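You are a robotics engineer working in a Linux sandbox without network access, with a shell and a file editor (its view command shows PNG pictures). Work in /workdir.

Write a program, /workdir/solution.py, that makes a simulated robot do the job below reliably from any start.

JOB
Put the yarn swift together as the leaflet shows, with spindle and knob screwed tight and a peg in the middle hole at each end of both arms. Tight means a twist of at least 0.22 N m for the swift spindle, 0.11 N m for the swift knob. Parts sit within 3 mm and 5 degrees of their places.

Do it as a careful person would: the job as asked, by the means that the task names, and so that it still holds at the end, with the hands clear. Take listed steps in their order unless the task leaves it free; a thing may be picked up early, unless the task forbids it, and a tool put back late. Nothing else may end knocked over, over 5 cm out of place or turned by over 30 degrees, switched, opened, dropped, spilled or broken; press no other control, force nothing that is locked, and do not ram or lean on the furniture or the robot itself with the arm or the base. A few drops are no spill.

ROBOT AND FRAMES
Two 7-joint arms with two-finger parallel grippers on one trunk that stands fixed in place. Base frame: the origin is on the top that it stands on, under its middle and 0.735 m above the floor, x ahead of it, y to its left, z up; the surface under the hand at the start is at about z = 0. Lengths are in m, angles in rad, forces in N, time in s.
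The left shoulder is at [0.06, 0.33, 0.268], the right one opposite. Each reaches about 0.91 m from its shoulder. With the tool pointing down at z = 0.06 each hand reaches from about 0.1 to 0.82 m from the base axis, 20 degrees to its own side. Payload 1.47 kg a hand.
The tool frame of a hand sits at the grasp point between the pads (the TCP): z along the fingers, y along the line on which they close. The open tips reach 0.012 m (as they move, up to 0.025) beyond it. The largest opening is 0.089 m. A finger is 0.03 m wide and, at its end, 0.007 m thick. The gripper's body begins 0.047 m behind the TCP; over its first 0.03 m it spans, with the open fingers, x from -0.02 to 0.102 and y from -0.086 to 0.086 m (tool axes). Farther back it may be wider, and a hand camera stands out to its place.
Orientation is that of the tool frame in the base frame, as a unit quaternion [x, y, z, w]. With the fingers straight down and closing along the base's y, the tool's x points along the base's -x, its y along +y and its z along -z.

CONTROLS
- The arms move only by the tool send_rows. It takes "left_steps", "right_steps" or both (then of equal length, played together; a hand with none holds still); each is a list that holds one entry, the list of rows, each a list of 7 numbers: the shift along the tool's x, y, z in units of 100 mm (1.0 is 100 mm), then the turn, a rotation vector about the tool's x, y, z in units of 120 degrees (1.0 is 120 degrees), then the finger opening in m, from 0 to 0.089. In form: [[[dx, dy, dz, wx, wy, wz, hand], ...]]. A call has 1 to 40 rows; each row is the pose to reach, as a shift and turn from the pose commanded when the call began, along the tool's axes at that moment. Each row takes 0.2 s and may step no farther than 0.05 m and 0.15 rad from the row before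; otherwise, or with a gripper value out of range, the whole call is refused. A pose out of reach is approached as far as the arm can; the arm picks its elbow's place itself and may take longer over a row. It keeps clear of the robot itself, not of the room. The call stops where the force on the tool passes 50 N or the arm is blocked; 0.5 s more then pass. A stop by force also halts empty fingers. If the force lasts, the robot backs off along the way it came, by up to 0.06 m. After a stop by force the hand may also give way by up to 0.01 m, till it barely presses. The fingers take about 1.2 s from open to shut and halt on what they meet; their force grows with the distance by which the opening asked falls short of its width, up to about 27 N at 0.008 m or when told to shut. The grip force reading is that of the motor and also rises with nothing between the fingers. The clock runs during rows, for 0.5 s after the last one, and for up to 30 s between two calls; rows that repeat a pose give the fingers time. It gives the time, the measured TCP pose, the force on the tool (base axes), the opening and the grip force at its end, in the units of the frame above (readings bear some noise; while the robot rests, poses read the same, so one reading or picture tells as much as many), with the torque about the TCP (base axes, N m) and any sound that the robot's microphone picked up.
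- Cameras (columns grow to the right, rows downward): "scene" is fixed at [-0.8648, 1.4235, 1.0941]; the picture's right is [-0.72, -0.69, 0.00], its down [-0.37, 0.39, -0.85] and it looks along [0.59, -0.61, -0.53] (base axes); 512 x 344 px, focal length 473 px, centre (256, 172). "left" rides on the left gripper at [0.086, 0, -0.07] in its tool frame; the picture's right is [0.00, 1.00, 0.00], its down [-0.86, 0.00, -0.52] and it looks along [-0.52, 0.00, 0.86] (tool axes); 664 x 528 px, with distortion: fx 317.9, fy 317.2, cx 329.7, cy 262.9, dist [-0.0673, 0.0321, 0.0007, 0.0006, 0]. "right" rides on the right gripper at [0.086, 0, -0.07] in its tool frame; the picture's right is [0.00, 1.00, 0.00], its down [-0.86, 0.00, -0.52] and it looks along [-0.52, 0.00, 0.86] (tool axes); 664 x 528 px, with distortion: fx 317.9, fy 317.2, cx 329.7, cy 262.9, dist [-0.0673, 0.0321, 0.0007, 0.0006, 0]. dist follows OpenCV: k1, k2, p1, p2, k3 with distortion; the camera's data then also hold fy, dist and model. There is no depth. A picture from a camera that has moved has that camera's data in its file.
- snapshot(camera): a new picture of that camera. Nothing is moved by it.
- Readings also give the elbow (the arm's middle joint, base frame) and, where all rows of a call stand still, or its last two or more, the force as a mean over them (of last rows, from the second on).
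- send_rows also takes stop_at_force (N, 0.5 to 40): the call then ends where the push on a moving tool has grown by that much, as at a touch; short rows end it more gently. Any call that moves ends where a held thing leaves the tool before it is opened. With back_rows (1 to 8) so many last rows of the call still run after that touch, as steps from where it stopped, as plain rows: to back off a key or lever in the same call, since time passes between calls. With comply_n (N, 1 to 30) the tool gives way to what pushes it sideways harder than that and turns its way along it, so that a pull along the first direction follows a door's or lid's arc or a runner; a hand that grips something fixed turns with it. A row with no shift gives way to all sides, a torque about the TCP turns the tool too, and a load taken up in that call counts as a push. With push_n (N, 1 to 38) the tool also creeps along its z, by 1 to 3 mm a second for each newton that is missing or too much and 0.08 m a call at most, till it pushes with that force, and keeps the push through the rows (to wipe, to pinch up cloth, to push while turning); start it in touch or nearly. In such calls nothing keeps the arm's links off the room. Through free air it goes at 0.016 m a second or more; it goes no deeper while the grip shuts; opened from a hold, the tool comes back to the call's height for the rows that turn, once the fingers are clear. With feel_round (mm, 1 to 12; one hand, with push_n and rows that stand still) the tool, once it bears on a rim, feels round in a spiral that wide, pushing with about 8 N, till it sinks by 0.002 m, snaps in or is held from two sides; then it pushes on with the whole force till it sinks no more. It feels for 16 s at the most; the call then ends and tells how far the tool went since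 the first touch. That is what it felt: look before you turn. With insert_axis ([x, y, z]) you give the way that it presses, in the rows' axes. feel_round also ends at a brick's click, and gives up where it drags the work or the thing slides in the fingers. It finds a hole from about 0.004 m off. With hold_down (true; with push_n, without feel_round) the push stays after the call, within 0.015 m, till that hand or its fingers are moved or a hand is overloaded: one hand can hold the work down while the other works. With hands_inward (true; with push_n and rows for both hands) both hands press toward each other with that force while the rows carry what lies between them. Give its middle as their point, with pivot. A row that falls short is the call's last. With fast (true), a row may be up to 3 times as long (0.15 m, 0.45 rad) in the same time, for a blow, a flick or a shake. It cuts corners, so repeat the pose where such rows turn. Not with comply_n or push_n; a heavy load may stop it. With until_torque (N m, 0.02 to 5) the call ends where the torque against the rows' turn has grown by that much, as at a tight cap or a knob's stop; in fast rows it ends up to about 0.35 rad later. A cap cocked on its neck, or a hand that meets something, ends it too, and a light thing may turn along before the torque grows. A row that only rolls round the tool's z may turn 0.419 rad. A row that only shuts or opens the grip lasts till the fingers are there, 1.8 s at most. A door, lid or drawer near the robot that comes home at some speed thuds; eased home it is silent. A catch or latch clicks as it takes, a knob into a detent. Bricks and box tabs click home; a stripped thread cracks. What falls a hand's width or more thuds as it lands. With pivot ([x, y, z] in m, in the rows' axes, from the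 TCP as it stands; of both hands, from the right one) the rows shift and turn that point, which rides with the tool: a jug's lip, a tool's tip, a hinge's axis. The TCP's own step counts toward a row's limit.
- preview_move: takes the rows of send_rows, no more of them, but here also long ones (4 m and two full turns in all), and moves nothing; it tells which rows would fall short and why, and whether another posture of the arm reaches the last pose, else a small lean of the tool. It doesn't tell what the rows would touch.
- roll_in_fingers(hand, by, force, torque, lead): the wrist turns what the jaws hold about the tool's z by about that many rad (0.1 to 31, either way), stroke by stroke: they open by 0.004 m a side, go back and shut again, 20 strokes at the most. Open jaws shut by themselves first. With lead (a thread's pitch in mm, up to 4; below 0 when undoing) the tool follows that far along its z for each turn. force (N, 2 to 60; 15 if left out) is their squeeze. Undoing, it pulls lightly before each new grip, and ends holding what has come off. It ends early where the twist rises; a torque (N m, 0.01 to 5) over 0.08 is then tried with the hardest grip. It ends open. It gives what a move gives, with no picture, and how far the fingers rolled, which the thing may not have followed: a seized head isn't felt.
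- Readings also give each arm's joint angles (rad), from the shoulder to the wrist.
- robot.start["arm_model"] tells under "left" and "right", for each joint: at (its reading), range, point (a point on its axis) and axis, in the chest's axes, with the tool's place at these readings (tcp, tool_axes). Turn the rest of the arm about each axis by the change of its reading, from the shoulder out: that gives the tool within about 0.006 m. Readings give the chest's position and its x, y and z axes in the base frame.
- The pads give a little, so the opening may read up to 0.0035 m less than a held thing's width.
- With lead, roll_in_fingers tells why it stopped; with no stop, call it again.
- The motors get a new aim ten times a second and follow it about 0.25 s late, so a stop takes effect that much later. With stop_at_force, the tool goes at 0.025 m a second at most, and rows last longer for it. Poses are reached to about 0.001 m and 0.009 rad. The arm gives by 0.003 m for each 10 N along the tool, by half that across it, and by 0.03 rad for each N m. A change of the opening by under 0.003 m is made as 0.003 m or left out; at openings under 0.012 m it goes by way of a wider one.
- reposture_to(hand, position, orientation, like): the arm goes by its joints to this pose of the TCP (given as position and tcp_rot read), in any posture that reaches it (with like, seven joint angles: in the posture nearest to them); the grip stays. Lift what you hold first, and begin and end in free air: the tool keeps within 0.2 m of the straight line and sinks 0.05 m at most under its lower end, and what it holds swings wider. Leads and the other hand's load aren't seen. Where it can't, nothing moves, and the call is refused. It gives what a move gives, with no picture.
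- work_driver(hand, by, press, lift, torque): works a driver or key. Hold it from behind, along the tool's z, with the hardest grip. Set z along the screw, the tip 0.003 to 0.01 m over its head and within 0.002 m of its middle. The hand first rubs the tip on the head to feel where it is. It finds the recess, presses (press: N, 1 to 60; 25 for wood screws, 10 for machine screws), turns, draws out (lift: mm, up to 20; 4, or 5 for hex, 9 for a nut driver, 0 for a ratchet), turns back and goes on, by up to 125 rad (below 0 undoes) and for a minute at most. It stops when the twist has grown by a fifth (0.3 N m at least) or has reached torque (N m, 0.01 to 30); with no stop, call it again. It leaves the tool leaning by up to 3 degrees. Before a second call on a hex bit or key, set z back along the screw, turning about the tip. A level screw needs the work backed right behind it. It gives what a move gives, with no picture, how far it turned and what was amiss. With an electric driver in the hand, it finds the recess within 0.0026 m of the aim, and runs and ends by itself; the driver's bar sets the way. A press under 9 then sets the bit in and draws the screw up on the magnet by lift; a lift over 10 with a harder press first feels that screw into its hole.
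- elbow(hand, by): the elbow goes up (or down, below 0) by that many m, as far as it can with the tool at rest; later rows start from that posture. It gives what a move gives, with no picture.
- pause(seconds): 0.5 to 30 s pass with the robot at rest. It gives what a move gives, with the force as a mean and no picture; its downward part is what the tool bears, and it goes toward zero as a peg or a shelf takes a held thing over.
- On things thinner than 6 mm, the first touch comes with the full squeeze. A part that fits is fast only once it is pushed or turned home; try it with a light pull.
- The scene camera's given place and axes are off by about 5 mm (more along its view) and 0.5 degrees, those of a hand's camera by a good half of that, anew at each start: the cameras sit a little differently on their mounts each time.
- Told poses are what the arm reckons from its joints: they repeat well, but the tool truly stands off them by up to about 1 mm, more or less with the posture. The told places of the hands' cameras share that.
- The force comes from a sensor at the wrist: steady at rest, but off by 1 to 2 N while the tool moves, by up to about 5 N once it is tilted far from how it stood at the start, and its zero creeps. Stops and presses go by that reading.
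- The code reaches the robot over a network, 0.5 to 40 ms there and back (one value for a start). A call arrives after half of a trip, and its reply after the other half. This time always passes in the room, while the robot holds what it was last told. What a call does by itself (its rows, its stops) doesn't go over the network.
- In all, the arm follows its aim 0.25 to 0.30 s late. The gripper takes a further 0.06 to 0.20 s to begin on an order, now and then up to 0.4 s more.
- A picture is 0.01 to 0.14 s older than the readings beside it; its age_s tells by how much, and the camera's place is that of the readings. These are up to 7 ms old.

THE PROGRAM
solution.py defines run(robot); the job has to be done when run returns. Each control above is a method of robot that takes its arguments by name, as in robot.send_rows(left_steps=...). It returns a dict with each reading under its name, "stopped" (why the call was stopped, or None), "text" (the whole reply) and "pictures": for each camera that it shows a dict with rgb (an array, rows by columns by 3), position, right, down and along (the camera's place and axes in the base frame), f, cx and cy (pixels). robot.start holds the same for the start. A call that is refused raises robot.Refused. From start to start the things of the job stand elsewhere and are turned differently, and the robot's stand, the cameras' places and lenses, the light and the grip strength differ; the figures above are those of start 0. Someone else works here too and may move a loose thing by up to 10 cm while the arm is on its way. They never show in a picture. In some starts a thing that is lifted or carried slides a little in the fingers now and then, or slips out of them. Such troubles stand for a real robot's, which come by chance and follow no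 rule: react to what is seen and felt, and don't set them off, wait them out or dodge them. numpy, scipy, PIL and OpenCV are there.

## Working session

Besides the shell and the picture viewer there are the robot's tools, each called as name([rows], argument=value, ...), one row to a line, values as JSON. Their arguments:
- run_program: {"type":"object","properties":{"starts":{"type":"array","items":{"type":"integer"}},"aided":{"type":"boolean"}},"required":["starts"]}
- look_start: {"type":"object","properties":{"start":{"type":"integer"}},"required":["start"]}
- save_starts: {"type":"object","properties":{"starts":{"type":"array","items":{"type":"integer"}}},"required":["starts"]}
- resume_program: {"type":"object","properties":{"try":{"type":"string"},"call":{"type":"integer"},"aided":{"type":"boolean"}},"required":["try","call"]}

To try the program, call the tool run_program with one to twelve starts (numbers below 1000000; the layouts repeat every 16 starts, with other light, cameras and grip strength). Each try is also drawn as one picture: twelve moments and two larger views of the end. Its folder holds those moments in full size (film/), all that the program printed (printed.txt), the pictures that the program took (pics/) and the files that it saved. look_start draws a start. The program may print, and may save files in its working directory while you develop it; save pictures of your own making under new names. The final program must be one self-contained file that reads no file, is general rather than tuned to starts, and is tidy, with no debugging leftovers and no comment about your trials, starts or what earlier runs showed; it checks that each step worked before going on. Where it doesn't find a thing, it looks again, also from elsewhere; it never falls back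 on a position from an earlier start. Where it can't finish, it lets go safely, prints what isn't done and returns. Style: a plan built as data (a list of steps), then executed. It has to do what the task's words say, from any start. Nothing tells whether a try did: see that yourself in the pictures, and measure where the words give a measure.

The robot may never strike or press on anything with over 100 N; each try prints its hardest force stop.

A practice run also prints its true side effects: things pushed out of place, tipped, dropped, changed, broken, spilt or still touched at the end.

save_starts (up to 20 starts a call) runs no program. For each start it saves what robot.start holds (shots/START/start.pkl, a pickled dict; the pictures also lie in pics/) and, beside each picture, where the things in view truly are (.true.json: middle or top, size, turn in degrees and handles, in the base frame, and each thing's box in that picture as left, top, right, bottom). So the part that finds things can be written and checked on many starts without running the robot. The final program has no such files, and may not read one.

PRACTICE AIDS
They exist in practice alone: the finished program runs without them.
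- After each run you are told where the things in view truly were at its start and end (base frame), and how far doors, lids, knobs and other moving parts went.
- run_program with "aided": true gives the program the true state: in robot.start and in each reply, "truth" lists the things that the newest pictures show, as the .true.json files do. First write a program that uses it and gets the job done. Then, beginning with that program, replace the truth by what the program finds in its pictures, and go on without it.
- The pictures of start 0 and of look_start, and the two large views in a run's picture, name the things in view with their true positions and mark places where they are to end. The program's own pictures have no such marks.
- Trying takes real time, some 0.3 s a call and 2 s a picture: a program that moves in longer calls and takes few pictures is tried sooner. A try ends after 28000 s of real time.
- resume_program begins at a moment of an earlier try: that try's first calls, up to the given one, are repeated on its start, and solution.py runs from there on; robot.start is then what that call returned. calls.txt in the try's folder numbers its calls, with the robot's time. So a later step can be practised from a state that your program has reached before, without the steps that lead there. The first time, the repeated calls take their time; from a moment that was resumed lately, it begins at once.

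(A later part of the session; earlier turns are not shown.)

```bash
cd /workdir && cat src/e_work.py
```

```text
# ---------------------------------------------------------------- handling parts

YAWS = np.arange(24) * PI / 12
TIP = finger_reach(0.0)
HOVER = 0.05    # how far above a grasp the hand stops to look
PITCHES = (0, -0.25, 0.25, -0.42, 0.42, -0.55, 0.55, 0.75, 0.95)
# The height at which a standing part is gripped, and how far the finger tips go beyond that.
GRIP_POINTS = {RING: (0.004, 0.003), KNOB: (0.008, 0.003), SPINDLE: (0.008, 0.003), PEG: (0.08, 0.022)}
SLIDES = [pose((x, 0, z), (0, turn, 0)) for x, z, turn in box((-0.007, 0, 0.007), (0, 0.006), (-0.15, 0, 0.15))]


@dataclass
class Option:
    """A tool pose that would serve for something."""
    cost: float
    hand: Hand
    tcp: np.ndarray
    above: float = HOVER        # the height from which the hand comes down to it
    opening: float = None       # of the fingers, if it is to change
    part: Part = None           # that is to be gripped
    direct: bool = False        # whether the part can go from this grip straight to its place

    @property
    def hover(self):
        return shift(z=self.above) @ self.tcp

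    def like(self, other):
        return self.hand is other.hand and close(self.tcp, other.tcp)


def grips(part):
    """Ways to take a part as it lies: the tool's pose, how much higher it may stand, its drawback, if it is direct."""
    shape, frame, axis = part.shape, part.pose, part.pose[:3, 2]
    if shape.length:
        along = pose(part.middle, (0, 0, heading(frame[:3, 0]))) @ about(y=-math.asin(frame[2, 0]))
        for end, (offset, drawback) in itertools.product((0, PI), ((0.038, 0), (0.055, 0.5), (0.0, 0.2))):
            yield (along @ about(z=end) @ shift(offset, 0, TIP + 0.003 - shape.height / 2) @ tool(0), 0.006, drawback,
                   offset > 0 and tilt(frame) < 0.25)
    elif axis[2] > 0.6:
        (height, beyond), leaning = GRIP_POINTS[shape], tilt(frame) > 0.09
        centre = apply(frame, [(0, 0, height)])[0]
        for yaw, pitch in itertools.product(heading(axis) + np.array([0, PI]) if leaning else YAWS, PITCHES):
            for offset in (0,) if shape is PEG else (0.011,) if pitch > 0.6 else (0, -0.008, 0.008):
                square = not leaning and abs(pitch) + 30 * abs(offset) < (0.5 if shape is RING else 0.1)
                yield (pose(centre) @ tool(yaw, pitch) @ shift(offset, 0, beyond - TIP), 0.0035,
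                       abs(pitch) + 20 * abs(offset), shape is PEG or square)
    else:
        centre = apply(frame, [(0, 0, 0.05 if shape is PEG else shape.height / 2)])[0]
        for end, pitch in itertools.product((PI, 0), PITCHES):
            slope = math.asin(axis[2]) - pitch      # of the tool, once the part is upright
            yield (pose(centre) @ tool(heading(axis) + end, pitch) @ shift(z=-0.014), 0.012, 3 * abs(slope - 0.35),
                   end == PI and 0.2 < slope < 0.6 and shape is not KNOB)


def pinched(part):
    """A part's pose in the tool's frame, once the closing pads have centred and squared it."""
    axis = part.pose[:3, 1 if part.shape.length else 2]
    wanted = axis * ((0, 1, 0) if part.shape.length else (1, 0, 1))
    return pose(part.middle * (1, 0, 1), np.cross(axis, wanted / norm(wanted))) @ shift(*-part.middle) @ part.pose


def turns(shape):
    """The turns about its axis that leave a part looking the same."""
    return [about(z=yaw) for yaw in ((0, PI) if shape.length else YAWS)]


def in_the_way(part, bar):
    """Whether a loose part lies under a bar's place, or so near it that the fingers would find no room."""
    return bar.gap(part.skin(), 2) < 0.008 or bar.gap([part.middle], 2) < part.shape.width / 2 + 0.03


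class Bench:
    """The two hands at the table: seeing, taking and setting down."""

    def __init__(self, robot, parts):
        self.scene = Scene(parts)
        self.parts = self.scene.parts
        self.left, self.right = self.hands = [Hand(robot, side) for side in SHOULDERS]

    def other(self, hand):
        return self.left if hand is self.right else self.right

    def mounted(self):
        return [part for part in self.scene.known() if part.base]

    # Getting about

    def route(self, hand, goal):
        return hand.route(goal, Terrain(self.scene, 0.014, *([hand.load] if hand.load else [])))

    def park(self, hand):
        """Move a hand out to its side, unless it is holding something."""
        rest = hand.unpolar(0.42, 1.4 * hand.outward, 0.33, -PI)
        if hand.opening > 0 and apart(hand.tcp, rest)[0] > 0.03:
            hand.play(self.route(hand, rest))

    def travel(self, hand, goal):
        self.park(self.other(hand))
        hand.play(self.route(hand, goal))

    def first_in_reach(self, options, what, failed=()):
        """The cheapest of the options that the arm can reach, leaving out those like one that has failed."""
        failed = list(failed)
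        for option in sorted((each for each in options if each.cost < math.inf), key=lambda each: each.cost):
            if len(failed) < 150 and not any(map(option.like, failed)):
                hand = option.hand
                self.park(self.other(hand))
                with contextlib.suppress(Setback):
                    if hand.reaches(self.route(hand, option.hover) + [option.tcp], option.opening or hand.opening):
                        return option
                failed.append(option)
        raise Setback(f'no hand has a free way {what}')

    # Seeing

    def survey(self, radius=0.37):
        """Pictures of the whole table, by hand."""
        views = {}
        for hand in self.hands:
            for azimuth in (1.15, 0.4, -0.35, -1.1):
                self.travel(hand, hand.unpolar(radius, azimuth * hand.outward, 0.33, -PI) @ about(y=0.1))
                views.setdefault(hand, []).append(hand.look())
        return views

    def calibrate(self, hand, foot, views):
        """Find how the camera sits on the hand, by looking at the foot from all round."""
        azimuth = heading(foot.middle - hand.shoulder)
        for twist, height in ((-2.6, 0.2), (-0.8, 0.1), (-2.2, 0.075), (-3.8, 0.075), (-5.3, 0.1)):
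            self.travel(hand, shift(*foot.middle[:2], height) @ tool(azimuth + twist))
            views = views + [hand.look()]
        hand.mount[:] = 0
        found = fit([foot.at(squared(foot))], views, FLAT, reach=14, mount=hand.mount)
        if min(found.share(view=len(views) - k) for k in range(1, 6)) < 0.3 or found.quality < 0.7:
            hand.mount[:] = 0
            raise Setback(f'the {hand.side} camera does not see the {foot.name} in the same place from all sides')

    def locate(self, part, hand):
        """Measure a loose part from where the hand stands; if it is not where it was, look farther and farther."""
        views = [hand.look()]
        found = measure(part, views, self.scene.known(part), reach=14)
        if found.quality < 0.7:
            nearby = self.scene.search(part, views, around=part.middle, radius=0.15)
            found = nearby if nearby and nearby.quality > found.quality else found
        if found.quality > 0.55:
            part.pose = found.pose
        else:
            self.seek(part)

    def overlook(self, place):
        """Two pictures of a place, from well above it."""
        hand = min(self.hands, key=lambda hand: abs(norm((place - hand.shoulder)[:2]) - 0.33))
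        radius, azimuth = hand.polar(pose(place))[:2]
        views = []
        for turn in (-0.2, 0.2):
            self.travel(hand, hand.unpolar(np.clip(radius + 0.03, 0.27, 0.55), azimuth + turn, 0.26, -PI + 2 * turn))
            views.append(hand.look())
        return views

    def seek(self, part):
        """Find a part that is missing: first from above its last place, then all over the table."""
        found, part.astray = None, False
        if part.pose is not None:
            last, part.pose = part.middle, None
            found = self.scene.search(part, self.overlook(last), around=last)
        for radius in (0.3, 0.45):
            found = found or self.scene.search(part, sum(self.survey(radius).values(), []))
        if found is None:
            raise Setback(f'the {part.name} is nowhere to be seen')
        part.pose = found.pose

    def sight_swift(self, views, moves=(np.eye(4),)):
        """Measure where the swift stands and how its arms are swung.  Moves are guesses at how it was shifted."""
        parts = [part for part in self.mounted() if part.shape is not PEG]
        pegs = [(part, inv(part.base.pose) @ part.pose) for part in self.mounted() if part.shape is PEG]

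        def attempt(move, swing):
            guess = [part.at(move @ part.pose @ about(z=swing * (part.shape in ARMS))) for part in parts]
            return fit(guess, views, LEVEL, swing=0.1, reach=14, others=self.scene.known(*parts))

        found = max((attempt(move, 0) for move in moves), key=Fit.share)
        if found.share() < 0.6 and any(part.shape in ARMS for part in parts):
            found = max([found] + [attempt(moves[0], swing) for swing in np.arange(-0.75, 0.8, 0.1)], key=Fit.share)
        if found.share() < 0.45:
            raise Setback('the swift is not seen where it stood')
        for part, fitted in zip(parts, found.parts):
            part.pose = fitted.pose
        for peg, offset in pegs:
            peg.pose = peg.base.pose @ offset

    def find_swift(self):
        """Look for the swift from above, also some way from where it stood."""
        foot = self.parts['lower foot']
        views = self.overlook(foot.middle)
        try:
            self.sight_swift(views)
        except Setback:
            loose = Scene([part for part in self.scene.known() if not part.base], self.scene.board)
            moves = [frame @ about(z=yaw) @ inv(foot.pose) for yaw in np.arange(4) * PI / 2
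                     for frame in loose.candidates(foot, UPRIGHT, views, foot.middle, 0.15)]
            self.sight_swift(views, [np.eye(4)] + [move for move in moves if move[0, 0] > 0.7])

    def sight_load(self, hand, view):
        """Measure how the load sits in the fingers; it is taken to have slid only where that fits clearly better."""
        load, pads = hand.load, hand.tcp @ shift(z=0.015)

        def attempt(slide, slack):
            return fit([load.at(pads @ slide @ inv(pads) @ load.pose)], [view], slack, pads, reach=11)

        found = attempt(np.eye(4), IN_FINGERS)
        slid = max((attempt(slide, SLIDING) for slide in (SLIDES if found.quality < 0.75 else [np.eye(4)])),
                   key=lambda each: each.quality)
        found = slid if slid.quality > found.quality + 0.12 else found
        if found.share() < 0.3:
            raise Setback(f'the {load.name} is not seen in the fingers as it was taken')
        load.pose, hand.grip = found.pose, inv(hand.tcp) @ found.pose

    def in_place(self, part, views):
        """Whether a mounted part is seen where it belongs."""
        found = fit([part], views, IN_PLACE, reach=8, others=self.scene.known(part))
        return found.share() > 0.4 and apart(found.pose, part.pose)[0] < 0.003 and tilt(found.pose) < 0.07

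    # Taking and setting down

    def grasp_options(self, part, seat):
        terrain, options = Terrain(self.scene, 0.003, part), []
        seats = np.array([(part.pose if seat is None else seat) @ turn for turn in turns(part.shape)])
        for tcp, spare, drawback, direct in grips(part):
            for gap, cramped in ((0.018, 0), (0.009, 0.6)):
                opening = round(part.shape.width + gap + 0.004 * (part.shape is PEG), 3)
                points = np.vstack([gripper_points(opening), gripper_points(part.shape.width)])
                rise = max(0.0008 - terrain.clearance(apply(tcp, points)), 0)
                if rise <= spare:
                    break
            else:
                continue
            tcp = shift(z=rise) @ tcp
            for hand in self.hands:
                cost = hand.strain(tcp)
                if cost < math.inf:
                    onward = min(hand.strain(each) for each in seats @ inv(part.pose) @ tcp) if direct else math.inf
                    distance, angle = apart(hand.aim, shift(z=HOVER) @ tcp)
                    cost += drawback + cramped + 100 * rise + min(onward, 4) + min(10 * distance + angle, 0.5)
                    options.append(Option(cost, hand, tcp, opening=opening, part=part, direct=onward < 4))
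        return options

    def take(self, part, seat=None, alike=()):
        """Get hold of the part, in a grip from which it can go to its seat if there is one.

        If one of the alike parts is easier to take, the two change names.
        """
        if part.pose is None or part.astray:
            self.seek(part)
        what, failed = f'to the {part.name}', []
        for _ in range(6):
            options = [option for each in (part, *alike) for option in self.grasp_options(each, seat)]
            planned = self.first_in_reach(options, what, failed)
            part.pose, planned.part.pose, hand = planned.part.pose, part.pose, planned.hand
            self.travel(hand, planned.hover)
            hand.set_opening(planned.opening)
            self.locate(part, hand)
            options = [each for each in self.grasp_options(part, seat) if each.hand is hand and close(each.hover, hand.aim)]
            try:
                grasp = self.first_in_reach(options, what)
            except Setback:
                failed.append(planned)
                continue
            hand.set_opening(grasp.opening)
            self.close_on(hand, part, grasp.tcp)
            return grasp
        raise Setback(f'no grasp on the {part.name} holds good at a close look')

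    def pick(self, part, seat=None, alike=()):
        grasp = self.take(part, seat, alike)
        grasp.hand.rise(0.02, step=0.005)
        return grasp

    def close_on(self, hand, part, tcp):
        """Come down round the part, see that it is still there, and grip it."""
        hand.descend(tcp, f'the {part.name}')
        found = fit([part], [hand.look()], BETWEEN_FINGERS, shift(*part.middle), reach=8, others=self.scene.known(part))
        if found.share() < 0.3 or apart(found.pose, part.pose)[0] > 0.005:
            raise Setback(f'the {part.name} is not between the fingers')
        opening = hand.opening
        hand.set_opening(0.0)
        if not -0.004 < hand.width - part.shape.width < 0.005:
            width = hand.width
            hand.set_opening(opening)
            raise Setback(f'the fingers closed to {width * 1000:.0f} mm, which is not the width of the {part.name}')
        hand.load, hand.grip, hand.taken_at = part, pinched(part.at(inv(hand.tcp) @ found.pose)), hand.tcp

    def release(self, hand):
        hand.load = None
        hand.set_opening(round(hand.width + 0.014, 3))

    def laying_options(self, hand):
        """Ways to lay the load, level or tilted as it was taken, on a spot of the board that the swift will not need."""
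        part, terrain = hand.load, Terrain(self.scene, 0.018, hand.load)
        body = np.vstack([hand.body(), gripper_points(round(hand.width + 0.014, 3))])
        site = [Part('arm', LOWER_ARM, self.parts['lower foot'].pose @ about(z=yaw)) for yaw in (0, PI / 2)]
        taken = part.at(hand.taken_at @ hand.grip)
        level = part.at(squared(taken, dip=0))
        yaws = YAWS[::3] - heading(taken.pose[:3, 0]) * bool(part.shape.length)
        spots = apply(self.scene.board.pose, box(np.arange(-0.4, 0.41, 0.04), np.arange(-0.11, 0.12, 0.037), (0,)))
        for drawback, lying in enumerate([level] if close(level.pose, taken.pose) else [level, taken]):
            centred = shift(*-lying.middle[:2], BOARD_TOP - apply(lying.pose, part.shape.corners)[:, 2].min()) @ lying.pose
            for spot, yaw in itertools.product(spots, yaws):
                laid = part.at(pose(spot, (0, 0, yaw)) @ centred)
                tcp = laid.pose @ inv(hand.grip)
                strain = hand.strain(tcp)
                if (strain < math.inf and terrain.clearance(apply(tcp, body)) > -0.003
                        and not any(in_the_way(laid, arm) for arm in site) and self.scene.off_board(laid.skin()).max() < 0):
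                    distance, angle = apart(hand.aim, tcp)
                    crowding = 20 * max(0.28 - min(norm((spot - each)[:2]) for each in SHOULDERS.values()), 0)
                    yield Option(2 * drawback + strain + crowding + 3 * distance + 0.2 * angle, hand, tcp, 0.025)

    def set_down(self, hand):
        """Put the load out of the hand: a standing peg back into its hole, anything else on a free spot."""
        part = hand.load
        if part.shape is PEG and tilt(hand.taken_at @ hand.grip) < 0.6:
            spot = Option(0, hand, hand.taken_at, 0.025)
        else:
            spot = self.first_in_reach(self.laying_options(hand), f'to set the {part.name} down')
        self.travel(hand, spot.hover)
        hand.lower(spot.tcp[2, 3] - 0.008, 3, 0.002)
        self.release(hand)
        part.pose = squared(part.at(spot.tcp @ hand.grip))
        hand.rise(HOVER)
        self.locate(part, hand)

    def fetch(self, part, seat):
        """Get the part into a hand that can seat it; set it down and take it anew if the first grip will not do."""
        alike = [each for each in self.scene.known(part) if each.shape is part.shape and not each.base]
        for _ in range(3):
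            grasp = self.pick(part, seat, alike)
            if grasp.direct:
                return grasp.hand
            self.set_down(grasp.hand)
        raise Setback(f'the {part.name} cannot be gripped so that it reaches its place')
```

```bash
cd /workdir && cat src/f_job.py
```

```text
# ---------------------------------------------------------------- the job

RADII = np.array([0, 0.6, 1.1, 1.6, 1.0, 0.4, 1.4, 2.0, 2.6, 2.0, 1.3, 0.6]) / 1000    # of the circles that seek a hole
PRELOAD = 0.0015            # how far the hand aims below a rim while it circles
SEATED = 0.0018             # a part that stops less than this above its rest is in
STROKE = (-0.75, -5.45)     # the tool's twist at the beginning and the end of a screwing stroke
ATTEMPTS = 4                # for each step


class Job(Bench):
    """The steps that the plan is made of."""
    home = None     # the pose in which the lower foot was found

    def take_stock(self, step):
        """Find the board and all the parts."""
        views = self.survey()
        every = sum(views.values(), [])
        self.scene.find_board(every)
        foot = self.parts['lower foot']
        found = self.scene.search(foot, every, around=self.scene.board.middle, radius=0.13)
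        if found is None:
            raise Setback('the lower foot is not seen on the board')
        foot.pose = found.pose
        for hand in self.hands:
            self.calibrate(hand, foot, views[hand])
        for part in self.parts.values():
            if part.shape is not RACK:
                found = self.scene.search(part, every)
                part.pose = found.pose if found else part.pose
        self.scene.find_board(every)
        pegs = np.array([part.pose[:2, 3] for part in self.scene.known() if part.shape is PEG])
        if len(pegs) > 1:
            row = np.linalg.svd(pegs - pegs.mean(0))[2][0]
            self.parts['rack'].pose = pose((*pegs.mean(0), BOARD_TOP), (0, 0, heading(row)))
        foot.pose, foot.base = squared(foot), self.scene.board
        self.home = foot.pose

    # Putting a part on

    def seat(self, step):
        return self.parts[step.on].pose @ step.offset

    def put(self, step):
        """Bring a part to its seat, and see that it sits there."""
        part = self.parts[step.part]
        if not part.base:
            self.make_room(part.at(self.seat(step)))
            hand = self.fetch(part, self.seat(step))
            self.insert(hand, step)
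            self.sight_swift(views := [hand.look()])
            if self.in_place(part, views):
                return
        self.sight_swift(views := self.overlook(part.middle))
        if not self.in_place(part, views):
            part.base = None
            raise Setback(f'the {part.name} is not seen in its place')

    def make_room(self, bar):
        """Clear loose parts away from where a bar is to go."""
        for other in self.scene.known(bar) if bar.shape.length else ():
            if not other.base and other.shape not in (BLOCK, RACK) and in_the_way(other, bar):
                self.set_down(self.pick(other).hand)

    def choose_seating(self, hand, step):
        """How to turn the load on its seat, so that the hand has room and reach."""
        terrain, options, here = Terrain(self.scene, 0.004, hand.load), [], hand.polar(hand.aim, hand.twist)
        for turn in turns(hand.load.shape):
            tcp = shift(z=step.rest) @ self.seat(step) @ turn @ inv(hand.grip)
            if terrain.clearance(apply(tcp, gripper_points(round(hand.width + 0.014, 3)))) > -0.003:
                there = hand.polar(tcp)
                cost = hand.strain(tcp) + 0.1 * abs(there[1] + there[3] - here[1] - here[3])
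                if hand.load.shape is KNOB:     # leave the wrist a whole stroke
                    cost += abs(there[3] - STROKE[0])
                if hand.load.shape is PEG:      # the camera is least sure along the tool's x, and an arm yields sideways
                    cost += 0.5 * abs(tcp[:3, 0] @ self.seat(step)[:3, 0])
                options.append(Option(cost, hand, tcp, step.entry - step.rest + 0.03))
        tcp = self.first_in_reach(options, f'to the place of the {step.part}').tcp
        return inv(shift(z=step.rest) @ self.seat(step)) @ tcp @ hand.grip

    def insert(self, hand, step):
        """Sight the load and its seat in one picture, bring them together and let go."""
        part, base = hand.load, self.parts[step.on]
        for nudge in step.nudges:
            turn = self.choose_seating(hand, step)
            self.travel(hand, shift(z=step.entry + 0.03) @ self.seat(step) @ turn @ inv(hand.grip))
            view, free_force = hand.look(), hand.force
            self.sight_load(hand, view)
            self.sight_swift([view])
            seen = fit([base], [view], LEVEL, others=self.scene.known(base)) if part.shape is PEG else base
            goal = seen.pose @ step.offset @ turn @ inv(hand.grip)
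            goal = shift(*nudge * np.cross(goal[:3, 1], (0, 0, 1))) @ goal
            hand.glide(shift(z=step.entry + 0.004) @ goal, 0.01)
            if step.enter(self, hand, goal[2, 3] + step.rest, free_force):
                break
            hand.glide(shift(z=goal[2, 3] + step.entry + 0.01 - hand.aim[2, 3]) @ hand.aim, 0.004)
        else:
            raise Setback(f'the {part.name} does not go into its place')
        hand.ease(free_force)
        self.release(hand)
        part.pose, part.base = shift(z=step.rest) @ self.seat(step) @ turn, base
        hand.rise(HOVER)

    def feel_in(self, hand, floor, free_force):
        """Lower the hand to the floor height; where the load catches, circle with a light push till it sinks."""
        caught = math.inf
        while hand.lower(floor - 0.003, 3, 0.001) and hand.tcp[2, 3] > floor + SEATED:
            if hand.tcp[2, 3] < caught - 0.0012:
                caught, centre, laps = hand.tcp[2, 3], shift(z=-PRELOAD) @ hand.aim, zip(RADII, RADII[1:])
            for first, last in laps:
                hand.circle(centre, first, last)
                if hand.force[2] - free_force[2] < 1.2:
                    break
            else:
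                return False
            hand.ease(free_force)
        return True

    def catch_thread(self, hand, floor, free_force):
        """Feel the load onto its thread and give it a first turn; it is on if it then holds against a light pull."""
        if not self.feel_in(hand, floor, free_force):
            return False
        hand.roll(hand.twist - STROKE[1], 0.12, push_n=5, until_torque=0.15)
        hand.ease(free_force)
        return hand.send(line(hand.aim, shift(z=0.005) @ hand.aim, 0.0005), stop_at_force=2)

    def slip_in(self, hand, floor, free_force):
        """Lower a peg into its loose hole.  The arm rocks on the spindle, so any push means that it has missed."""
        if hand.lower(floor - 0.002, 2.5, 0.001):
            return False
        hand.rise(0.002)
        return True

    # Screwing

    def on_axis(self, hand, part, twist):
        """The tool's pose for turning a standing part."""
        place = apply(part.pose, [(0, 0, 0.008 + TIP)])[0]
        return pose(place) @ tool(heading(place - hand.shoulder) + twist)

    def turner(self, part):
        return min(self.hands, key=lambda hand: hand.strain(self.on_axis(hand, part, -PI)))

    def straddle(self, hand, part, twist):
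        """Come down round a mounted part, with open fingers."""
        self.travel(hand, shift(z=HOVER) @ self.on_axis(hand, part, twist))
        hand.set_opening(part.shape.width + 0.016)
        self.sight_swift([hand.look()])
        hand.descend(self.on_axis(hand, part, twist), f'the {part.name}')

    def let_go(self, hand):
        self.release(hand)
        hand.aim = hand.tcp
        hand.rise(HOVER)

    def screw(self, step):
        """Turn a part down its thread, stroke by stroke, till it comes to bear on its seat."""
        part = self.parts[step.part]
        hand = self.turner(part)
        self.straddle(hand, part, STROKE[0])
        for _ in range(14):
            hand.set_opening(0.0)
            if hand.roll(hand.twist - STROKE[1], 0.12, push_n=7, until_torque=0.15):
                break
            hand.set_opening(part.shape.width + 0.012)
            part.pose = shift(z=max(self.seat(step)[2, 3] - part.pose[2, 3], -0.0009)) @ part.pose
            hand.aim = hand.tcp
            hand.roll(hand.twist - STROKE[0], 0.4)
            hand.glide(self.on_axis(hand, part, STROKE[0]))
        else:
            raise Setback(f'the {part.name} turns and turns without coming to bear')
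        self.let_go(hand)
        part.pose = self.seat(step)
        self.sight_swift(views := [hand.look()])
        if not self.in_place(part, views) and not self.in_place(part, self.overlook(part.middle)):
            raise Setback(f'the {part.name} has stopped turning, but is not seen down on its seat')

    def centre(self, step):
        """If the swift has crept over the board, slide it back by the part on its axis."""
        part, foot = self.parts[step.part], self.parts['lower foot']
        distance, angle = apart(foot.pose, self.home)
        if distance > 0.002 or angle > 0.03:
            hand = self.turner(part)
            self.straddle(hand, part, np.clip(hand.twist, STROKE[1], STROKE[0]))
            hand.set_opening(0.0)
            move = self.home @ inv(foot.pose)
            hand.play(line(hand.aim, move @ hand.aim, 0.002, 0.02))
            self.let_go(hand)
            for each in self.mounted():
                each.pose = move @ each.pose
            self.sight_swift([hand.look()])

    def steady(self):
        """Hold a foot by its end, leaning away from the middle.  Returns the hand that holds it."""
        feet, options = [self.parts['lower foot'], self.parts['upper foot']], []
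        terrain = Terrain(self.scene, 0.003, *feet)
        for hand, foot, end, pitch in itertools.product(self.hands, feet, (0, PI), (-0.4, -0.25, -0.55)):
            tcp = foot.pose @ about(z=end) @ shift(0.1, 0, 0.018) @ tool(PI, pitch) @ shift(z=-0.015)
            side = hand.outward * (tcp - foot.pose)[1, 3]
            if side > -0.03 and terrain.clearance(apply(tcp, gripper_points(0.048))) > 0:
                turner = self.other(hand).strain(self.on_axis(self.other(hand), feet[0], -PI))
                options.append(Option(hand.strain(tcp) + turner + abs(pitch + 0.4) - 15 * side, hand, tcp))
        hold = self.first_in_reach(options, 'to hold the feet')
        hand, grip = hold.hand, inv(feet[0].pose) @ hold.tcp
        self.travel(hand, hold.hover)
        hand.set_opening(0.048)
        self.sight_swift([hand.look()])
        hand.descend(feet[0].pose @ grip, 'the foot')
        hand.set_opening(0.0)
        return hand

    def tighten(self, step):
        """Twist a part till it bears the torque.  The feet are kept still by the other hand, or by a push."""
        part, holder, options = self.parts[step.part], None if step.push else self.steady(), []
        for hand, twist in itertools.product([self.other(holder)] if holder else self.hands, np.arange(-4.9, -0.7, 0.3)):
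            tcp = self.on_axis(hand, part, twist)
            cost = hand.strain(tcp) + apart(hand.aim, tcp)[0]
            if holder:      # keep the camera on the far side
                cost += 10 * (tcp @ about(z=0.2))[:3, 0] @ (holder.tcp - tcp)[:3, 3]
            options.append(Option(cost, hand, tcp))
        chosen = self.first_in_reach(options, f'to the {part.name}')
        hand, twist = chosen.hand, chosen.hand.polar(chosen.tcp)[3]
        self.straddle(hand, part, twist)
        push = {'push_n': step.push} if step.push else {}
        for torque in step.torques:     # a weak grip slips before it reaches the first
            hand.set_opening(0.0)
            if tight := hand.roll(0.48, 0.012, until_torque=torque, **push):
                break
            self.release(hand)
            hand.glide(self.on_axis(hand, part, twist))
        for each in filter(None, (hand, holder)):
            self.let_go(each)
            self.park(each)
        if not tight:
            self.screw(step)
            raise Setback(f'the {part.name} did not bear the twist')

    # Finishing

    def square_arms(self, step):
        """Swing the arms by a peg till they lie over the feet."""
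        foot, arms = self.parts['lower foot'], [part for part in self.mounted() if part.shape in ARMS]
        for _ in range(4):
            self.find_swift()
            swing = np.mean([wrap(heading(arm.pose[:3, 0]) - heading(foot.pose[:3, 0]), PI / 2) for arm in arms])
            if abs(swing) < 0.03:
                return
            peg = min((part for part in self.mounted() if part.shape is PEG),
                      key=lambda peg: min(hand.strain(self.on_axis(hand, peg, -PI)) for hand in self.hands))
            moves = [foot.pose @ about(z=-share * swing) @ inv(foot.pose)
                     for share in np.linspace(0, 1, 3 + round(abs(swing) / 0.02))]
            squared_poses = {part: moves[-1] @ part.pose for part in self.mounted() if part.shape in (*ARMS, PEG)}
            hand = self.take(peg).hand
            hand.play([placed(hand.aim, (move @ hand.aim)[:3, 3]) for move in moves])
            self.let_go(hand)
            for part, frame in squared_poses.items():
                part.pose = frame
        raise Setback('the arms do not stay over the feet')

    def empty_hands(self):
        for hand in self.hands:
            hand.aim = hand.tcp
            if hand.load is None and hand.opening == 0:
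                self.let_go(hand)
        for hand in self.hands:
            if hand.load is not None:
                self.set_down(hand)

    def carry_out(self, step):
        """Do a step; after a setback, start it anew with empty hands and a fresh look.  Returns whether it is done."""
        for attempt in range(ATTEMPTS):
            try:
                if attempt:
                    self.empty_hands()
                if attempt and self.mounted():
                    self.find_swift()
                step.action(self, step)
                return True
            except (Setback, self.left.robot.Refused) as setback:
                print(f'{step}: {setback}')
        return False

    def withdraw(self):
        """Leave with empty hands; a load that finds no free spot is lowered where it is till it rests."""
        try:
            self.empty_hands()
        except Setback as setback:
            print(setback)
        for hand in self.hands:
            try:
                if hand.load is not None:
                    hand.lower(0.0, 3, 0.003)
                    self.let_go(hand)
                self.park(hand)
            except Setback as setback:
                print(setback)


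@dataclass
class Step:
    action: object
    part: str = ''
    on: str = ''                    # the part that it is placed by
    offset: np.ndarray = None       # its place in that part's frame
    entry: float = 0.0              # how far above its place it meets the rim or the tip
    rest: float = 0.0               # how far above its place it comes to rest on a thread
    enter: object = Job.feel_in     # how it is brought home from there
    nudges: tuple = (0.0, 0.0)      # one for each try: how far to the side of the sighted place
    torques: tuple = ()             # the twist to reach, and the least that will do
    push: float = 0.0

    def __str__(self):
        return f"{self.action.__name__.replace('_', ' ')} {self.part}".strip()


PARTS = {'lower foot': LOWER_FOOT, 'upper foot': UPPER_FOOT, 'lower arm': LOWER_ARM, 'upper arm': UPPER_ARM,
         **{f'peg {k}': PEG for k in range(1, 5)}, 'spindle': SPINDLE, 'knob': KNOB,
         'lower ring': RING, 'upper ring': RING, 'block': BLOCK, 'rack': RACK}
CROSSWISE = about(z=PI / 2)
SPINDLE_PLACE = ('spindle', 'lower foot', shift(z=0.022))
KNOB_PLACE = ('knob', 'spindle', shift(z=0.0584))
PEG_PLACES = [(f'peg {k}', arm, shift(end * PEG_HOLES[1], 0, LOWER_ARM.height))
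              for k, (arm, end) in enumerate(itertools.product(('lower arm', 'upper arm'), (1, -1)), 1)]

PLAN = [
    Step(Job.take_stock),
    Step(Job.put, 'upper foot', 'lower foot', CROSSWISE, entry=0.022),
    Step(Job.put, *SPINDLE_PLACE, entry=0.0165, rest=0.0063),
    Step(Job.screw, *SPINDLE_PLACE),
    Step(Job.centre, *SPINDLE_PLACE),
    Step(Job.tighten, *SPINDLE_PLACE, torques=(0.4, 0.3)),
    Step(Job.put, 'lower ring', 'spindle', shift(z=0.0244), entry=0.0446),
    Step(Job.put, 'lower arm', 'lower foot', shift(z=0.0544), entry=0.0366),
    Step(Job.put, 'upper arm', 'lower arm', CROSSWISE, entry=0.0276),
    Step(Job.put, 'upper ring', 'spindle', shift(z=0.0504), entry=0.0186),
    Step(Job.put, *KNOB_PLACE, entry=0.0106, rest=0.0074, enter=Job.catch_thread, nudges=(0.0, 0.0, 0.0)),
    Step(Job.screw, *KNOB_PLACE),
    Step(Job.centre, *KNOB_PLACE),
    Step(Job.tighten, *KNOB_PLACE, torques=(0.21, 0.16), push=10),
    *(Step(Job.put, *place, entry=0.016, enter=Job.slip_in, nudges=(0.0, 0.0008, -0.0008, 0.0015, -0.0015))
      for place in PEG_PLACES),
    Step(Job.square_arms),
]


def run(robot):
    job = Job(robot, [Part(name, shape) for name, shape in PARTS.items()])
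    left_over = list(itertools.dropwhile(job.carry_out, PLAN))
    job.withdraw()
    print('Not done: ' + ', '.join(map(str, left_over)) if left_over else 'The swift is put together.')
```

```bash
cd /workdir && cat mk.py shim.py t19.py t20.py mock.py st.py; ls runs
```

```text
"""mk.py final | mk.py [from=RUN:STEP] [stop=N] [x=FILE]"""
import sys,glob,base64,pickle
A=dict(a.split('=') if '=' in a else (a,1) for a in sys.argv[1:])
src='\n\n\n'.join(open(f).read().strip('\n') for f in sorted(glob.glob('/workdir/src/*.py')))+'\n'
if 'final' not in A:
    state,call,step='',0,0
    if 'from' in A:
        run,k=A['from'].split(':');raw=open(f'/workdir/runs/{run}/state_{k}.pkl','rb').read();d=pickle.loads(raw)
        state,call,step=base64.b64encode(raw).decode(),d['call'],int(A.get('step',d['step'] if isinstance(d['step'],int) else 99))
        print('resume',run,'call',call,'step',step)
    src+=f"\nRESUME_STATE={state!r}\nRESUME_CALL={call}\nRESUME_STEP={step}\nSTOP_STEP={int(A.get('stop',99))}\n"+open('/workdir/shim.py').read()
    if 'x' in A: src+='\n'+open(A['x']).read()
compile(src,'solution.py','exec');open('/workdir/solution.py','w').write(src)


# ================================================================ DEV SHIM
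import pickle, base64, time, traceback, os
np.set_printoptions(precision=4, suppress=True, linewidth=200)
_LOG = open('log.txt', 'w')
def log(*a):
    print(*a, file=_LOG, flush=True)
def _p(T):
    if T is None: return 'None'
    e = Rotation.from_matrix(T[:3, :3]).as_euler('ZYX', degrees=True)
    return '(%.1f %.1f %.1f y%.1f t%.1f)' % (*(T[:3, 3] * 1000), e[0], np.degrees(tilt(T)))
class _Robot:
    def __init__(s, robot):
        s._r = robot; s.start = robot.start; s.Refused = robot.Refused; s.n = RESUME_CALL; s.shots = []; s.truth = robot.start.get('truth'); s.t = 0
    def __getattr__(s, name):
        def f(**kw):
            r = getattr(s._r, name)(**kw)
            s.n += 1
            if name == 'preview_move':
                if not r['text'].startswith('every'): log('      preview:', r['text'][:240])
                return r
            s.t = r.get('time', s.t)
            if r.get('truth'): s.truth = r['truth']
            if name != 'snapshot':
                side = kw.get('hand') or ('left' if 'left_steps' in kw else 'right')
                o = {k: v for k, v in kw.items() if 'steps' not in k}
                ex = ' | '.join(l for l in r['text'].split('\n') if not l.startswith(('left_', 'right_', 'chest', 'time', 'left joints', 'right joints', 'truth')))
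                ex = ex.replace("the force on the tool changed by as much as was asked; the commanded pose now lies on the row's line, as far along as the tool got", 'TOUCH').replace('the torque grew by the amount asked; the commanded pose is now the measured one', 'TORQUE')
                log('      #%d %.0fs %s %s n%d %s' % (s.n, s.t, name[:4], side[0], len(kw.get(side + '_steps', [[]])[0]), o or ''), np.round(np.array(r[side + '_position']) * 1000, 1), 'w%.1f' % (r[side + '_width'] * 1000),
                    'F', np.round(r[side + '_wrist_force'], 1), 'T', np.round(r[side + '_ft_torque'], 2), ex[:260])
            else:
                s.last = r
            return r
        return f
def _snap(): return {p.name: (p.pose, p.base and p.base.name) for p in JOB.parts.values()}
_look = Hand.look
def _dev_look(s):
    v = _look(s); R = s.robot; pic = dict(R.last['pictures'][s.side])
    pic['rgb'] = cv2.imencode('.jpg', pic['rgb'], [cv2.IMWRITE_JPEG_QUALITY, 97, cv2.IMWRITE_JPEG_SAMPLING_FACTOR, cv2.IMWRITE_JPEG_SAMPLING_FACTOR_444])[1]
    R.shots.append(dict(call=R.n, side=s.side, pic=pic, tcp=s.tcp, w=s.width, mount=s.mount.copy(), truth=R.last.get('truth'), grip=s.grip, load=s.load and s.load.name,
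                        before=_snap()))
    log('      #%d shot %d %s' % (R.n, len(R.shots) - 1, s.side)); return v
Hand.look = _dev_look
def terr(part):
    T = JOB.left.robot.truth
    if not T or part.pose is None: return ''
    key = {'lower foot': 'lower swift foot', 'upper foot': 'upper swift foot'}.get(part.name, [w for w in part.name.split() if w not in ('lower', 'upper')][0])
    T = [x for x in T if key in x['name'] and ('arm' not in part.name or (x['tilt'] > 90) == ('upper' in part.name))]
    if not T: return ''
    c = part.shape.corners; mid = apply(part.pose, [(c.min(0) + c.max(0)) / 2])[0]
    x = min(T, key=lambda x: norm(x['centre'] - mid)); return 'err %s true %s y%.0f t%d' % (np.round((mid - x['centre']) * 1000, 1), x['centre'], x['yaw'], x['tilt'])
def truth(*keys):
    for x in JOB.left.robot.truth or []:
        if any(k in x['name'] for k in keys): log('   T', x['name'], x['centre'], x['yaw'], x['tilt'])
def _after(cls, name, text):
    f = getattr(cls, name, None)
    if f is None: return
    def g(s, *a, **k):
        t0 = time.process_time()
        try: r = f(s, *a, **k)
        except Setback as e:
            log('  !', name, e); raise
        if name in ('locate', 'sight_load', 'sight_swift', 'close_on') and JOB.left.robot.shots: JOB.left.robot.shots[-1]['after'] = _snap()
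        try: tx = text(s, r, *a, **k)
        except Exception as e: tx = repr(e)
        log('   ', name, tx, '%.1fs' % (time.process_time() - t0)); return r
    g.__name__ = name
    setattr(cls, name, g)
_fit = fit
FITS = []
def fit(*a, **k):
    global LAST
    LAST = _fit(*a, **k); FITS.append(LAST); del FITS[:-60]; return LAST
def chosen(part):
    return next((f for f in FITS[::-1] if any(p.pose is part.pose for p in f.parts)), LAST)
_after(Scene, 'search', lambda s, r, p, *a, **k: (p.name, r and ('q%.2f' % r.quality, _p(r.pose), terr(r.parts[0]))))
_after(Bench, 'calibrate', lambda s, r, h, *a: (h.side, np.round(h.mount * 1000, 1).tolist(), 'q%.2f' % LAST.quality))
_after(Bench, 'locate', lambda s, r, p, h: (p.name, 'q%.2f' % chosen(p).quality, _p(p.pose), terr(p)))
_after(Bench, 'close_on', lambda s, r, h, p, t: (p.name, 'sh%.2f' % LAST.share(), _p(LAST.pose), terr(LAST.parts[0]), 'grip', _p(h.grip)))
_after(Bench, 'sight_load', lambda s, r, h, v: ('sh%.2f q%.2f' % (chosen(h.load).share(), chosen(h.load).quality), 'grip', _p(h.grip), terr(h.load)))
def _sw(s, r, *a):
    L = chosen(s.parts['lower foot'])
    return ('sh%.2f' % L.share(), [(p.name, '%.2f' % L.share(part=k), _p(p.pose)) for k, p in enumerate(L.parts) if p.shape.length and p.name != 'upper foot'], terr(L.parts[0]))
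_after(Bench, 'sight_swift', _sw)
_after(Bench, 'first_in_reach', lambda s, r, o, what, *a: '%s: %s %s c%.2f %s %s' % (what, r.hand.side[0].upper(), np.round(r.hand.polar(r.tcp), 2).tolist(), r.cost, r.opening or '', '' if r.direct or not r.part else 'INDIRECT'))
for _n in ('feel_in', 'catch_thread', 'slip_in'):
    _after(Job, _n, lambda s, r, h, z, f: (r, 'over floor %.1f' % ((h.tcp[2, 3] - z) * 1000), 'free', np.round(f, 1)))
_after(Bench, 'in_place', lambda s, r, p, v: (p.name, bool(r), 'sh%.2f' % LAST.share(), 'd%.1f' % (1000 * apart(LAST.pose, p.pose)[0]), _p(LAST.pose), terr(LAST.parts[0])))
_after(Job, 'steady', lambda s, r: r.side)
ALL_STEPS = list(PLAN)
for _s in PLAN: _s.enter = getattr(Job, _s.enter.__name__)
_after(Bench, 'set_down', lambda s, r, h: '')
_init = Job.__init__
def _dev_init(s, robot, *a):
    global JOB
    _init(s, robot, *a); JOB = s
    if RESUME_STATE:
        st = pickle.loads(base64.b64decode(RESUME_STATE))
        s.scene.board = Part('board', BOARD, st['board']); s.home = st.get('home', st['parts']['lower foot'][0])
        for n, (T, m, *_) in st['parts'].items():
            if m is True: m = next((x.on for x in ALL_STEPS if x.part == n), 'board')
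            if n in s.parts: s.parts[n].pose, s.parts[n].base = T, s.parts.get(m, s.scene.board) if m else None
        for h, d in zip(s.hands, st['hands']):
            h.__dict__.update(d); h.load = h.load and s.parts[h.load]
Job.__init__ = _dev_init
def checkpoint(k):
    s = JOB; n = s.left.robot.n
    if s.scene.board is not None:
        pickle.dump(dict(call=n, step=k, home=s.home, board=s.scene.board.pose, parts=_snap(),
                         hands=[dict(mount=h.mount, aim=h.aim, opening=h.opening, grip=h.grip, taken_at=h.taken_at, load=h.load and h.load.name) for h in s.hands]), open('state_%s.pkl' % k, 'wb'))
    log('=== STEP', k, 'call', n)
SEEN = []
def dump(): pickle.dump(JOB.left.robot.shots, open('shots.pkl', 'wb'))
def _wrap_step(k, st):
    act = st.action
    def a(job, step):
        checkpoint(k if k not in SEEN else '%dr%d' % (k, SEEN.count(k))); SEEN.append(k); log('===', act.__name__, step.part)
        try: act(job, step)
        except Setback as e:
            log('  !!', e); dump(); raise
        for p in job.mounted(): log('      M', p.name, _p(p.pose), terr(p))
        dump()
    a.__name__ = act.__name__; a.__doc__ = act.__doc__
    st.action = a
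_run = run
def run(robot):
    R = _Robot(robot)
    for k, st in enumerate(PLAN): _wrap_step(k, st)
    del PLAN[STOP_STEP:]
    n = len(PLAN)
    del PLAN[:RESUME_STEP]
    t0 = time.process_time()
    try:
        _run(R); checkpoint(n)
        if 'experiment' in globals(): experiment(JOB)
    except Exception:
        log(traceback.format_exc()); print(traceback.format_exc()[-700:])
    finally:
        pickle.dump(R.shots, open('shots.pkl', 'wb'))
        print('calls', R.n, 'shots', len(R.shots), 'sim %.0f cpu %.0f' % (R.t, time.process_time() - t0))
from st import *
def opts(run,k,name,n=12):
    J=job_at(run,k);p=J.parts[name];st=next(s for s in PLAN if s.part==name)
    O=sorted(J.grasp_options(p,J.seat(st)),key=lambda o:o.cost);print(run,name,p.pose[:3,3],len(O))
    for o in O[:n]:
        c,h,tcp,op,d=o.cost,o.hand,o.tcp,o.opening,o.direct
        try: r=J.route(h,shift(z=HOVER)@tcp);r='zmax %.3f'%max(x[2,3] for x in r)
        except Setback as e: r=str(e)
        pts=apply(tcp,[(0,0,-.09),(0,0,-.3)]);print('  %.2f'%c,h.side,h.polar(tcp).round(2),op,d,r,'palm %.3f wrist %.3f'%tuple(norm((pts-SHOULDERS['left'])[:,:2],axis=1)))
    return J
if __name__=='__main__':
    opts('020_start23',8,'upper ring',14);opts('020_start31',8,'upper ring',14);opts('020_start29',1,'upper foot')
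from st import *
J=job_at('020_start29',1);p=J.parts['upper foot'];print(p.pose,np.degrees(tilt(p.pose)))
T=Terrain(J.scene,0.003,p)
for tcp,spare,dr,d in grips(p):
    print(tcp[:3,3],[round(T.clearance(apply(tcp,gripper_points(o))),4) for o in (0.05,0.041,0.032)],[round(h.strain(tcp),2) for h in J.hands],d)
J=job_at('020_start20','2r1');h=[h for h in J.hands if h.grip is not None][-1];print(h.side,h.grip)
"""kinematic dry run of the plan on the 16 layouts, without pictures"""
from dev import *
import _all,json,traceback
V=int(__import__('os').environ.get('V',0))
def layout(s):
    T={}
    for cam in ['scene','left','right']:
        for x in json.load(open(f'shots/{s}/pics/000_{cam}.true.json'))['things']: T[(x['name'],tuple(x['centre']))]=x
    t=list(T.values());g=lambda k:[x for x in t if k in x['name']]
    bx,by,_=g('board')[0]['centre'];P={'board':pose((bx,by,0),(0,0,-PI/2)),'lower foot':pose((bx,by,.009),(0,0,PI/2)),'block':pose((bx-.09,by+.25,.009)),'rack':pose((bx,by-.332,.009),(0,0,PI/2))}
    def at(x,h,tl=0):
        return pose(x['centre'],(0,-np.radians(x['tilt']) if tl else 0,0))@about(z=np.radians(x['yaw']))@shift(z=-h/2)
    for k in range(4): P[f'peg {k+1}']=pose((bx,by-.26-.048*k,.027))
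    for x in g('swift arm'): P['upper arm' if x['tilt']>90 else 'lower arm']=at(x,.018)
    P['upper foot']=at(g('upper swift')[0],.022) if g('upper swift') else pose((bx-.06,by+.42,.009),(0,0,1.3))
    P['knob']=at(g('knob')[0],.024,1) if g('knob') else pose((bx-.095,by-.3,.009))
    r=[at(x,.008,1) for x in g('ring')]+[pose((bx-.12,by+.33,.009)),pose((bx-.1,by+.4,.009))]
    P['lower ring'],P['upper ring']=r[:2]
    x=g('spindle')[0] if g('spindle') else dict(centre=[bx-.08,by+.12,.026],yaw=0)
    P['spindle']=pose(x['centre'],(0,0,np.radians(x['yaw']+90+(0 if s%2 else 180))))@about(y=PI/2)@shift(z=-.026) if 0 else pose(x['centre'],(0,0,np.radians(x['yaw'])))@about(y=PI/2)@shift(z=-.026)
    return P
class Mock:
    class Refused(Exception): pass
    def __init__(s,k):
        s.start=pickle.load(open(f'shots/{k}/start.pkl','rb'));s.r=dict(s.start);s.t=0;s.n=0;s.strokes=0;s.job=None;s.target=None
    def preview_move(s,**kw): return {'text':'every row is in reach'}
    def send_rows(s,**kw):
        side='left' if 'left_steps' in kw else 'right';rows=np.array(kw[side+'_steps'][0]);h=getattr(s.job,side);assert 1<=len(rows)<=40
        last=np.zeros(7);tw=h.twist;stopped=None
        if kw.get('until_torque',0)>0.2: stopped='torque'
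        elif kw.get('push_n')==7:
            s.strokes+=1
            if s.strokes%7==0: stopped='torque'
        if kw.get('stop_at_force')==2: stopped='force'
        for r in rows:
            d,a=apart(pose(last[:3]*.1,last[3:6]*2*PI/3),pose(r[:3]*.1,r[3:6]*2*PI/3));pure=norm((r-last)[:5])<1e-6
            assert d<=.05 and a<=(.419 if pure else .15),('row too long',d,a);last=r
            T=h.aim@pose(r[:3]*.1,r[3:6]*2*PI/3);tw=h.polar(T,tw)[3];assert -2*PI+.1<tw<-.1 or s.n<6,('twist',tw)
        s.t+=len(rows)*.2+.5;s.n+=1
        s.r[side+'_position']=T[:3,3];s.r[side+'_tcp_rot']=Rotation.from_matrix(T[:3,:3]).as_quat();j=list(s.r[side+'_joint angles']);j[6]=(tw+PI)*h.outward;s.r[side+'_joint angles']=j
        w=rows[-1,6]
        if w==0:
            if h.opening==0 and h.width<0.036 and h.width>0.01 and getattr(h,'shut',0): w=h.width
            else:
                tip=apply(T,[(0,0,.02)])[0];w=min(s.job.scene.known(),key=lambda p:np.abs(apply(inv(p.pose),[tip])[0]-apply(inv(p.pose),[tip])[0].clip(p.shape.corners.min(0),p.shape.corners.max(0))).sum()+(p.shape is RACK)).shape.width
            h.shut=1
        else: h.shut=0
        s.r[side+'_width']=w;s.r['stopped']=stopped;return dict(s.r)
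class FF(Fit):
    quality=1.0
    def share(s,*a,**k): return 1.0
Fit.share=FF.share
_all.fit=lambda parts,*a,**k:FF(parts,None)
_all.measure=lambda part,*a,**k:FF([part.at(part.pose)],None)
Hand.look=lambda s:None
def feel(s,hand,floor,*a):
    hand.glide(shift(z=floor-hand.aim[2,3])@hand.aim);return True
for x in _all.PLAN:
    if x.enter is Job.feel_in: x.enter=feel
Job.feel_in=feel
def stock(s,step):
    s.left.robot.job=s;s.scene.board=Part('board',BOARD,P['board'])
    for n,p in s.parts.items(): p.pose=P.get(n)
    s.parts['lower foot'].base=s.scene.board;s.home=P['lower foot']
_all.PLAN[0].action=stock
cg=Bench.take
def cg2(s,part,*a):
    t0=time.time();g=cg(s,part,*a);pl=g.hand.polar(g.tcp)
    out.append('%s:%s%s%s%s'%(part.name.replace('lower ','l').replace('upper ','u'),g.hand.side[0].upper(),'' if g.direct else '*','/%.1f'%norm(pl[4:]) if norm(pl[4:])>.1 else '','' if time.time()-t0<3 else '(%.0fs)'%(time.time()-t0)))
    if V: print(part.name,g.hand.side,pl,g.opening,g.direct)
    return g
Bench.take=cg2
for k in map(int,sys.argv[1:]) if sys.argv[1:] else range(16):
    P=layout(k);R=Mock(k);out=[];t0=time.time()
    try: _all.run(R)
    except Exception: traceback.print_exc()
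    print(k,' '.join(out),'| %d calls %.0fs cpu %.0f'%(R.n,R.t,time.time()-t0),flush=True)
from dev import *
import _all
def job_at(run,k):
    st=pickle.load(open(f'/workdir/runs/{run}/state_{k}.pkl','rb'));n=int(run.split('start')[1])%16
    class R:
        start=pickle.load(open(f'/workdir/shots/{n}/start.pkl','rb'))
    J=Job(R,[Part(n,s) for n,s in PARTS.items()]);J.scene.board=Part('board',BOARD,st['board'])
    for n,(T,m,*_) in st['parts'].items():
        if m is True: m=next((x.on for x in PLAN if x.part==n),'board')
        J.parts[n].pose,J.parts[n].base=T,J.parts.get(m,J.scene.board) if m else None
    for h,d in zip(J.hands,st['hands']): h.__dict__.update(d);h.load=h.load and J.parts[h.load];h.tcp=h.aim;h.twist=h.polar(h.aim)[3]
    return J
002_start0
003_start0
004_start15
005_start8
006_start8
007_start8
008_start8
009_start0
009_start15
010_start0
010_start12
010_start3
010_start9
011_start8
012_start8
013_start8
014_start8
015_start8
016_start8
017_start0
017_start12
017_start15
017_start3
017_start8
017_start9
018_start8
019_start15
020_start16
020_start17
020_start18
020_start19
020_start20
020_start23
020_start24
020_start25
020_start28
020_start29
020_start30
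020_start31
```

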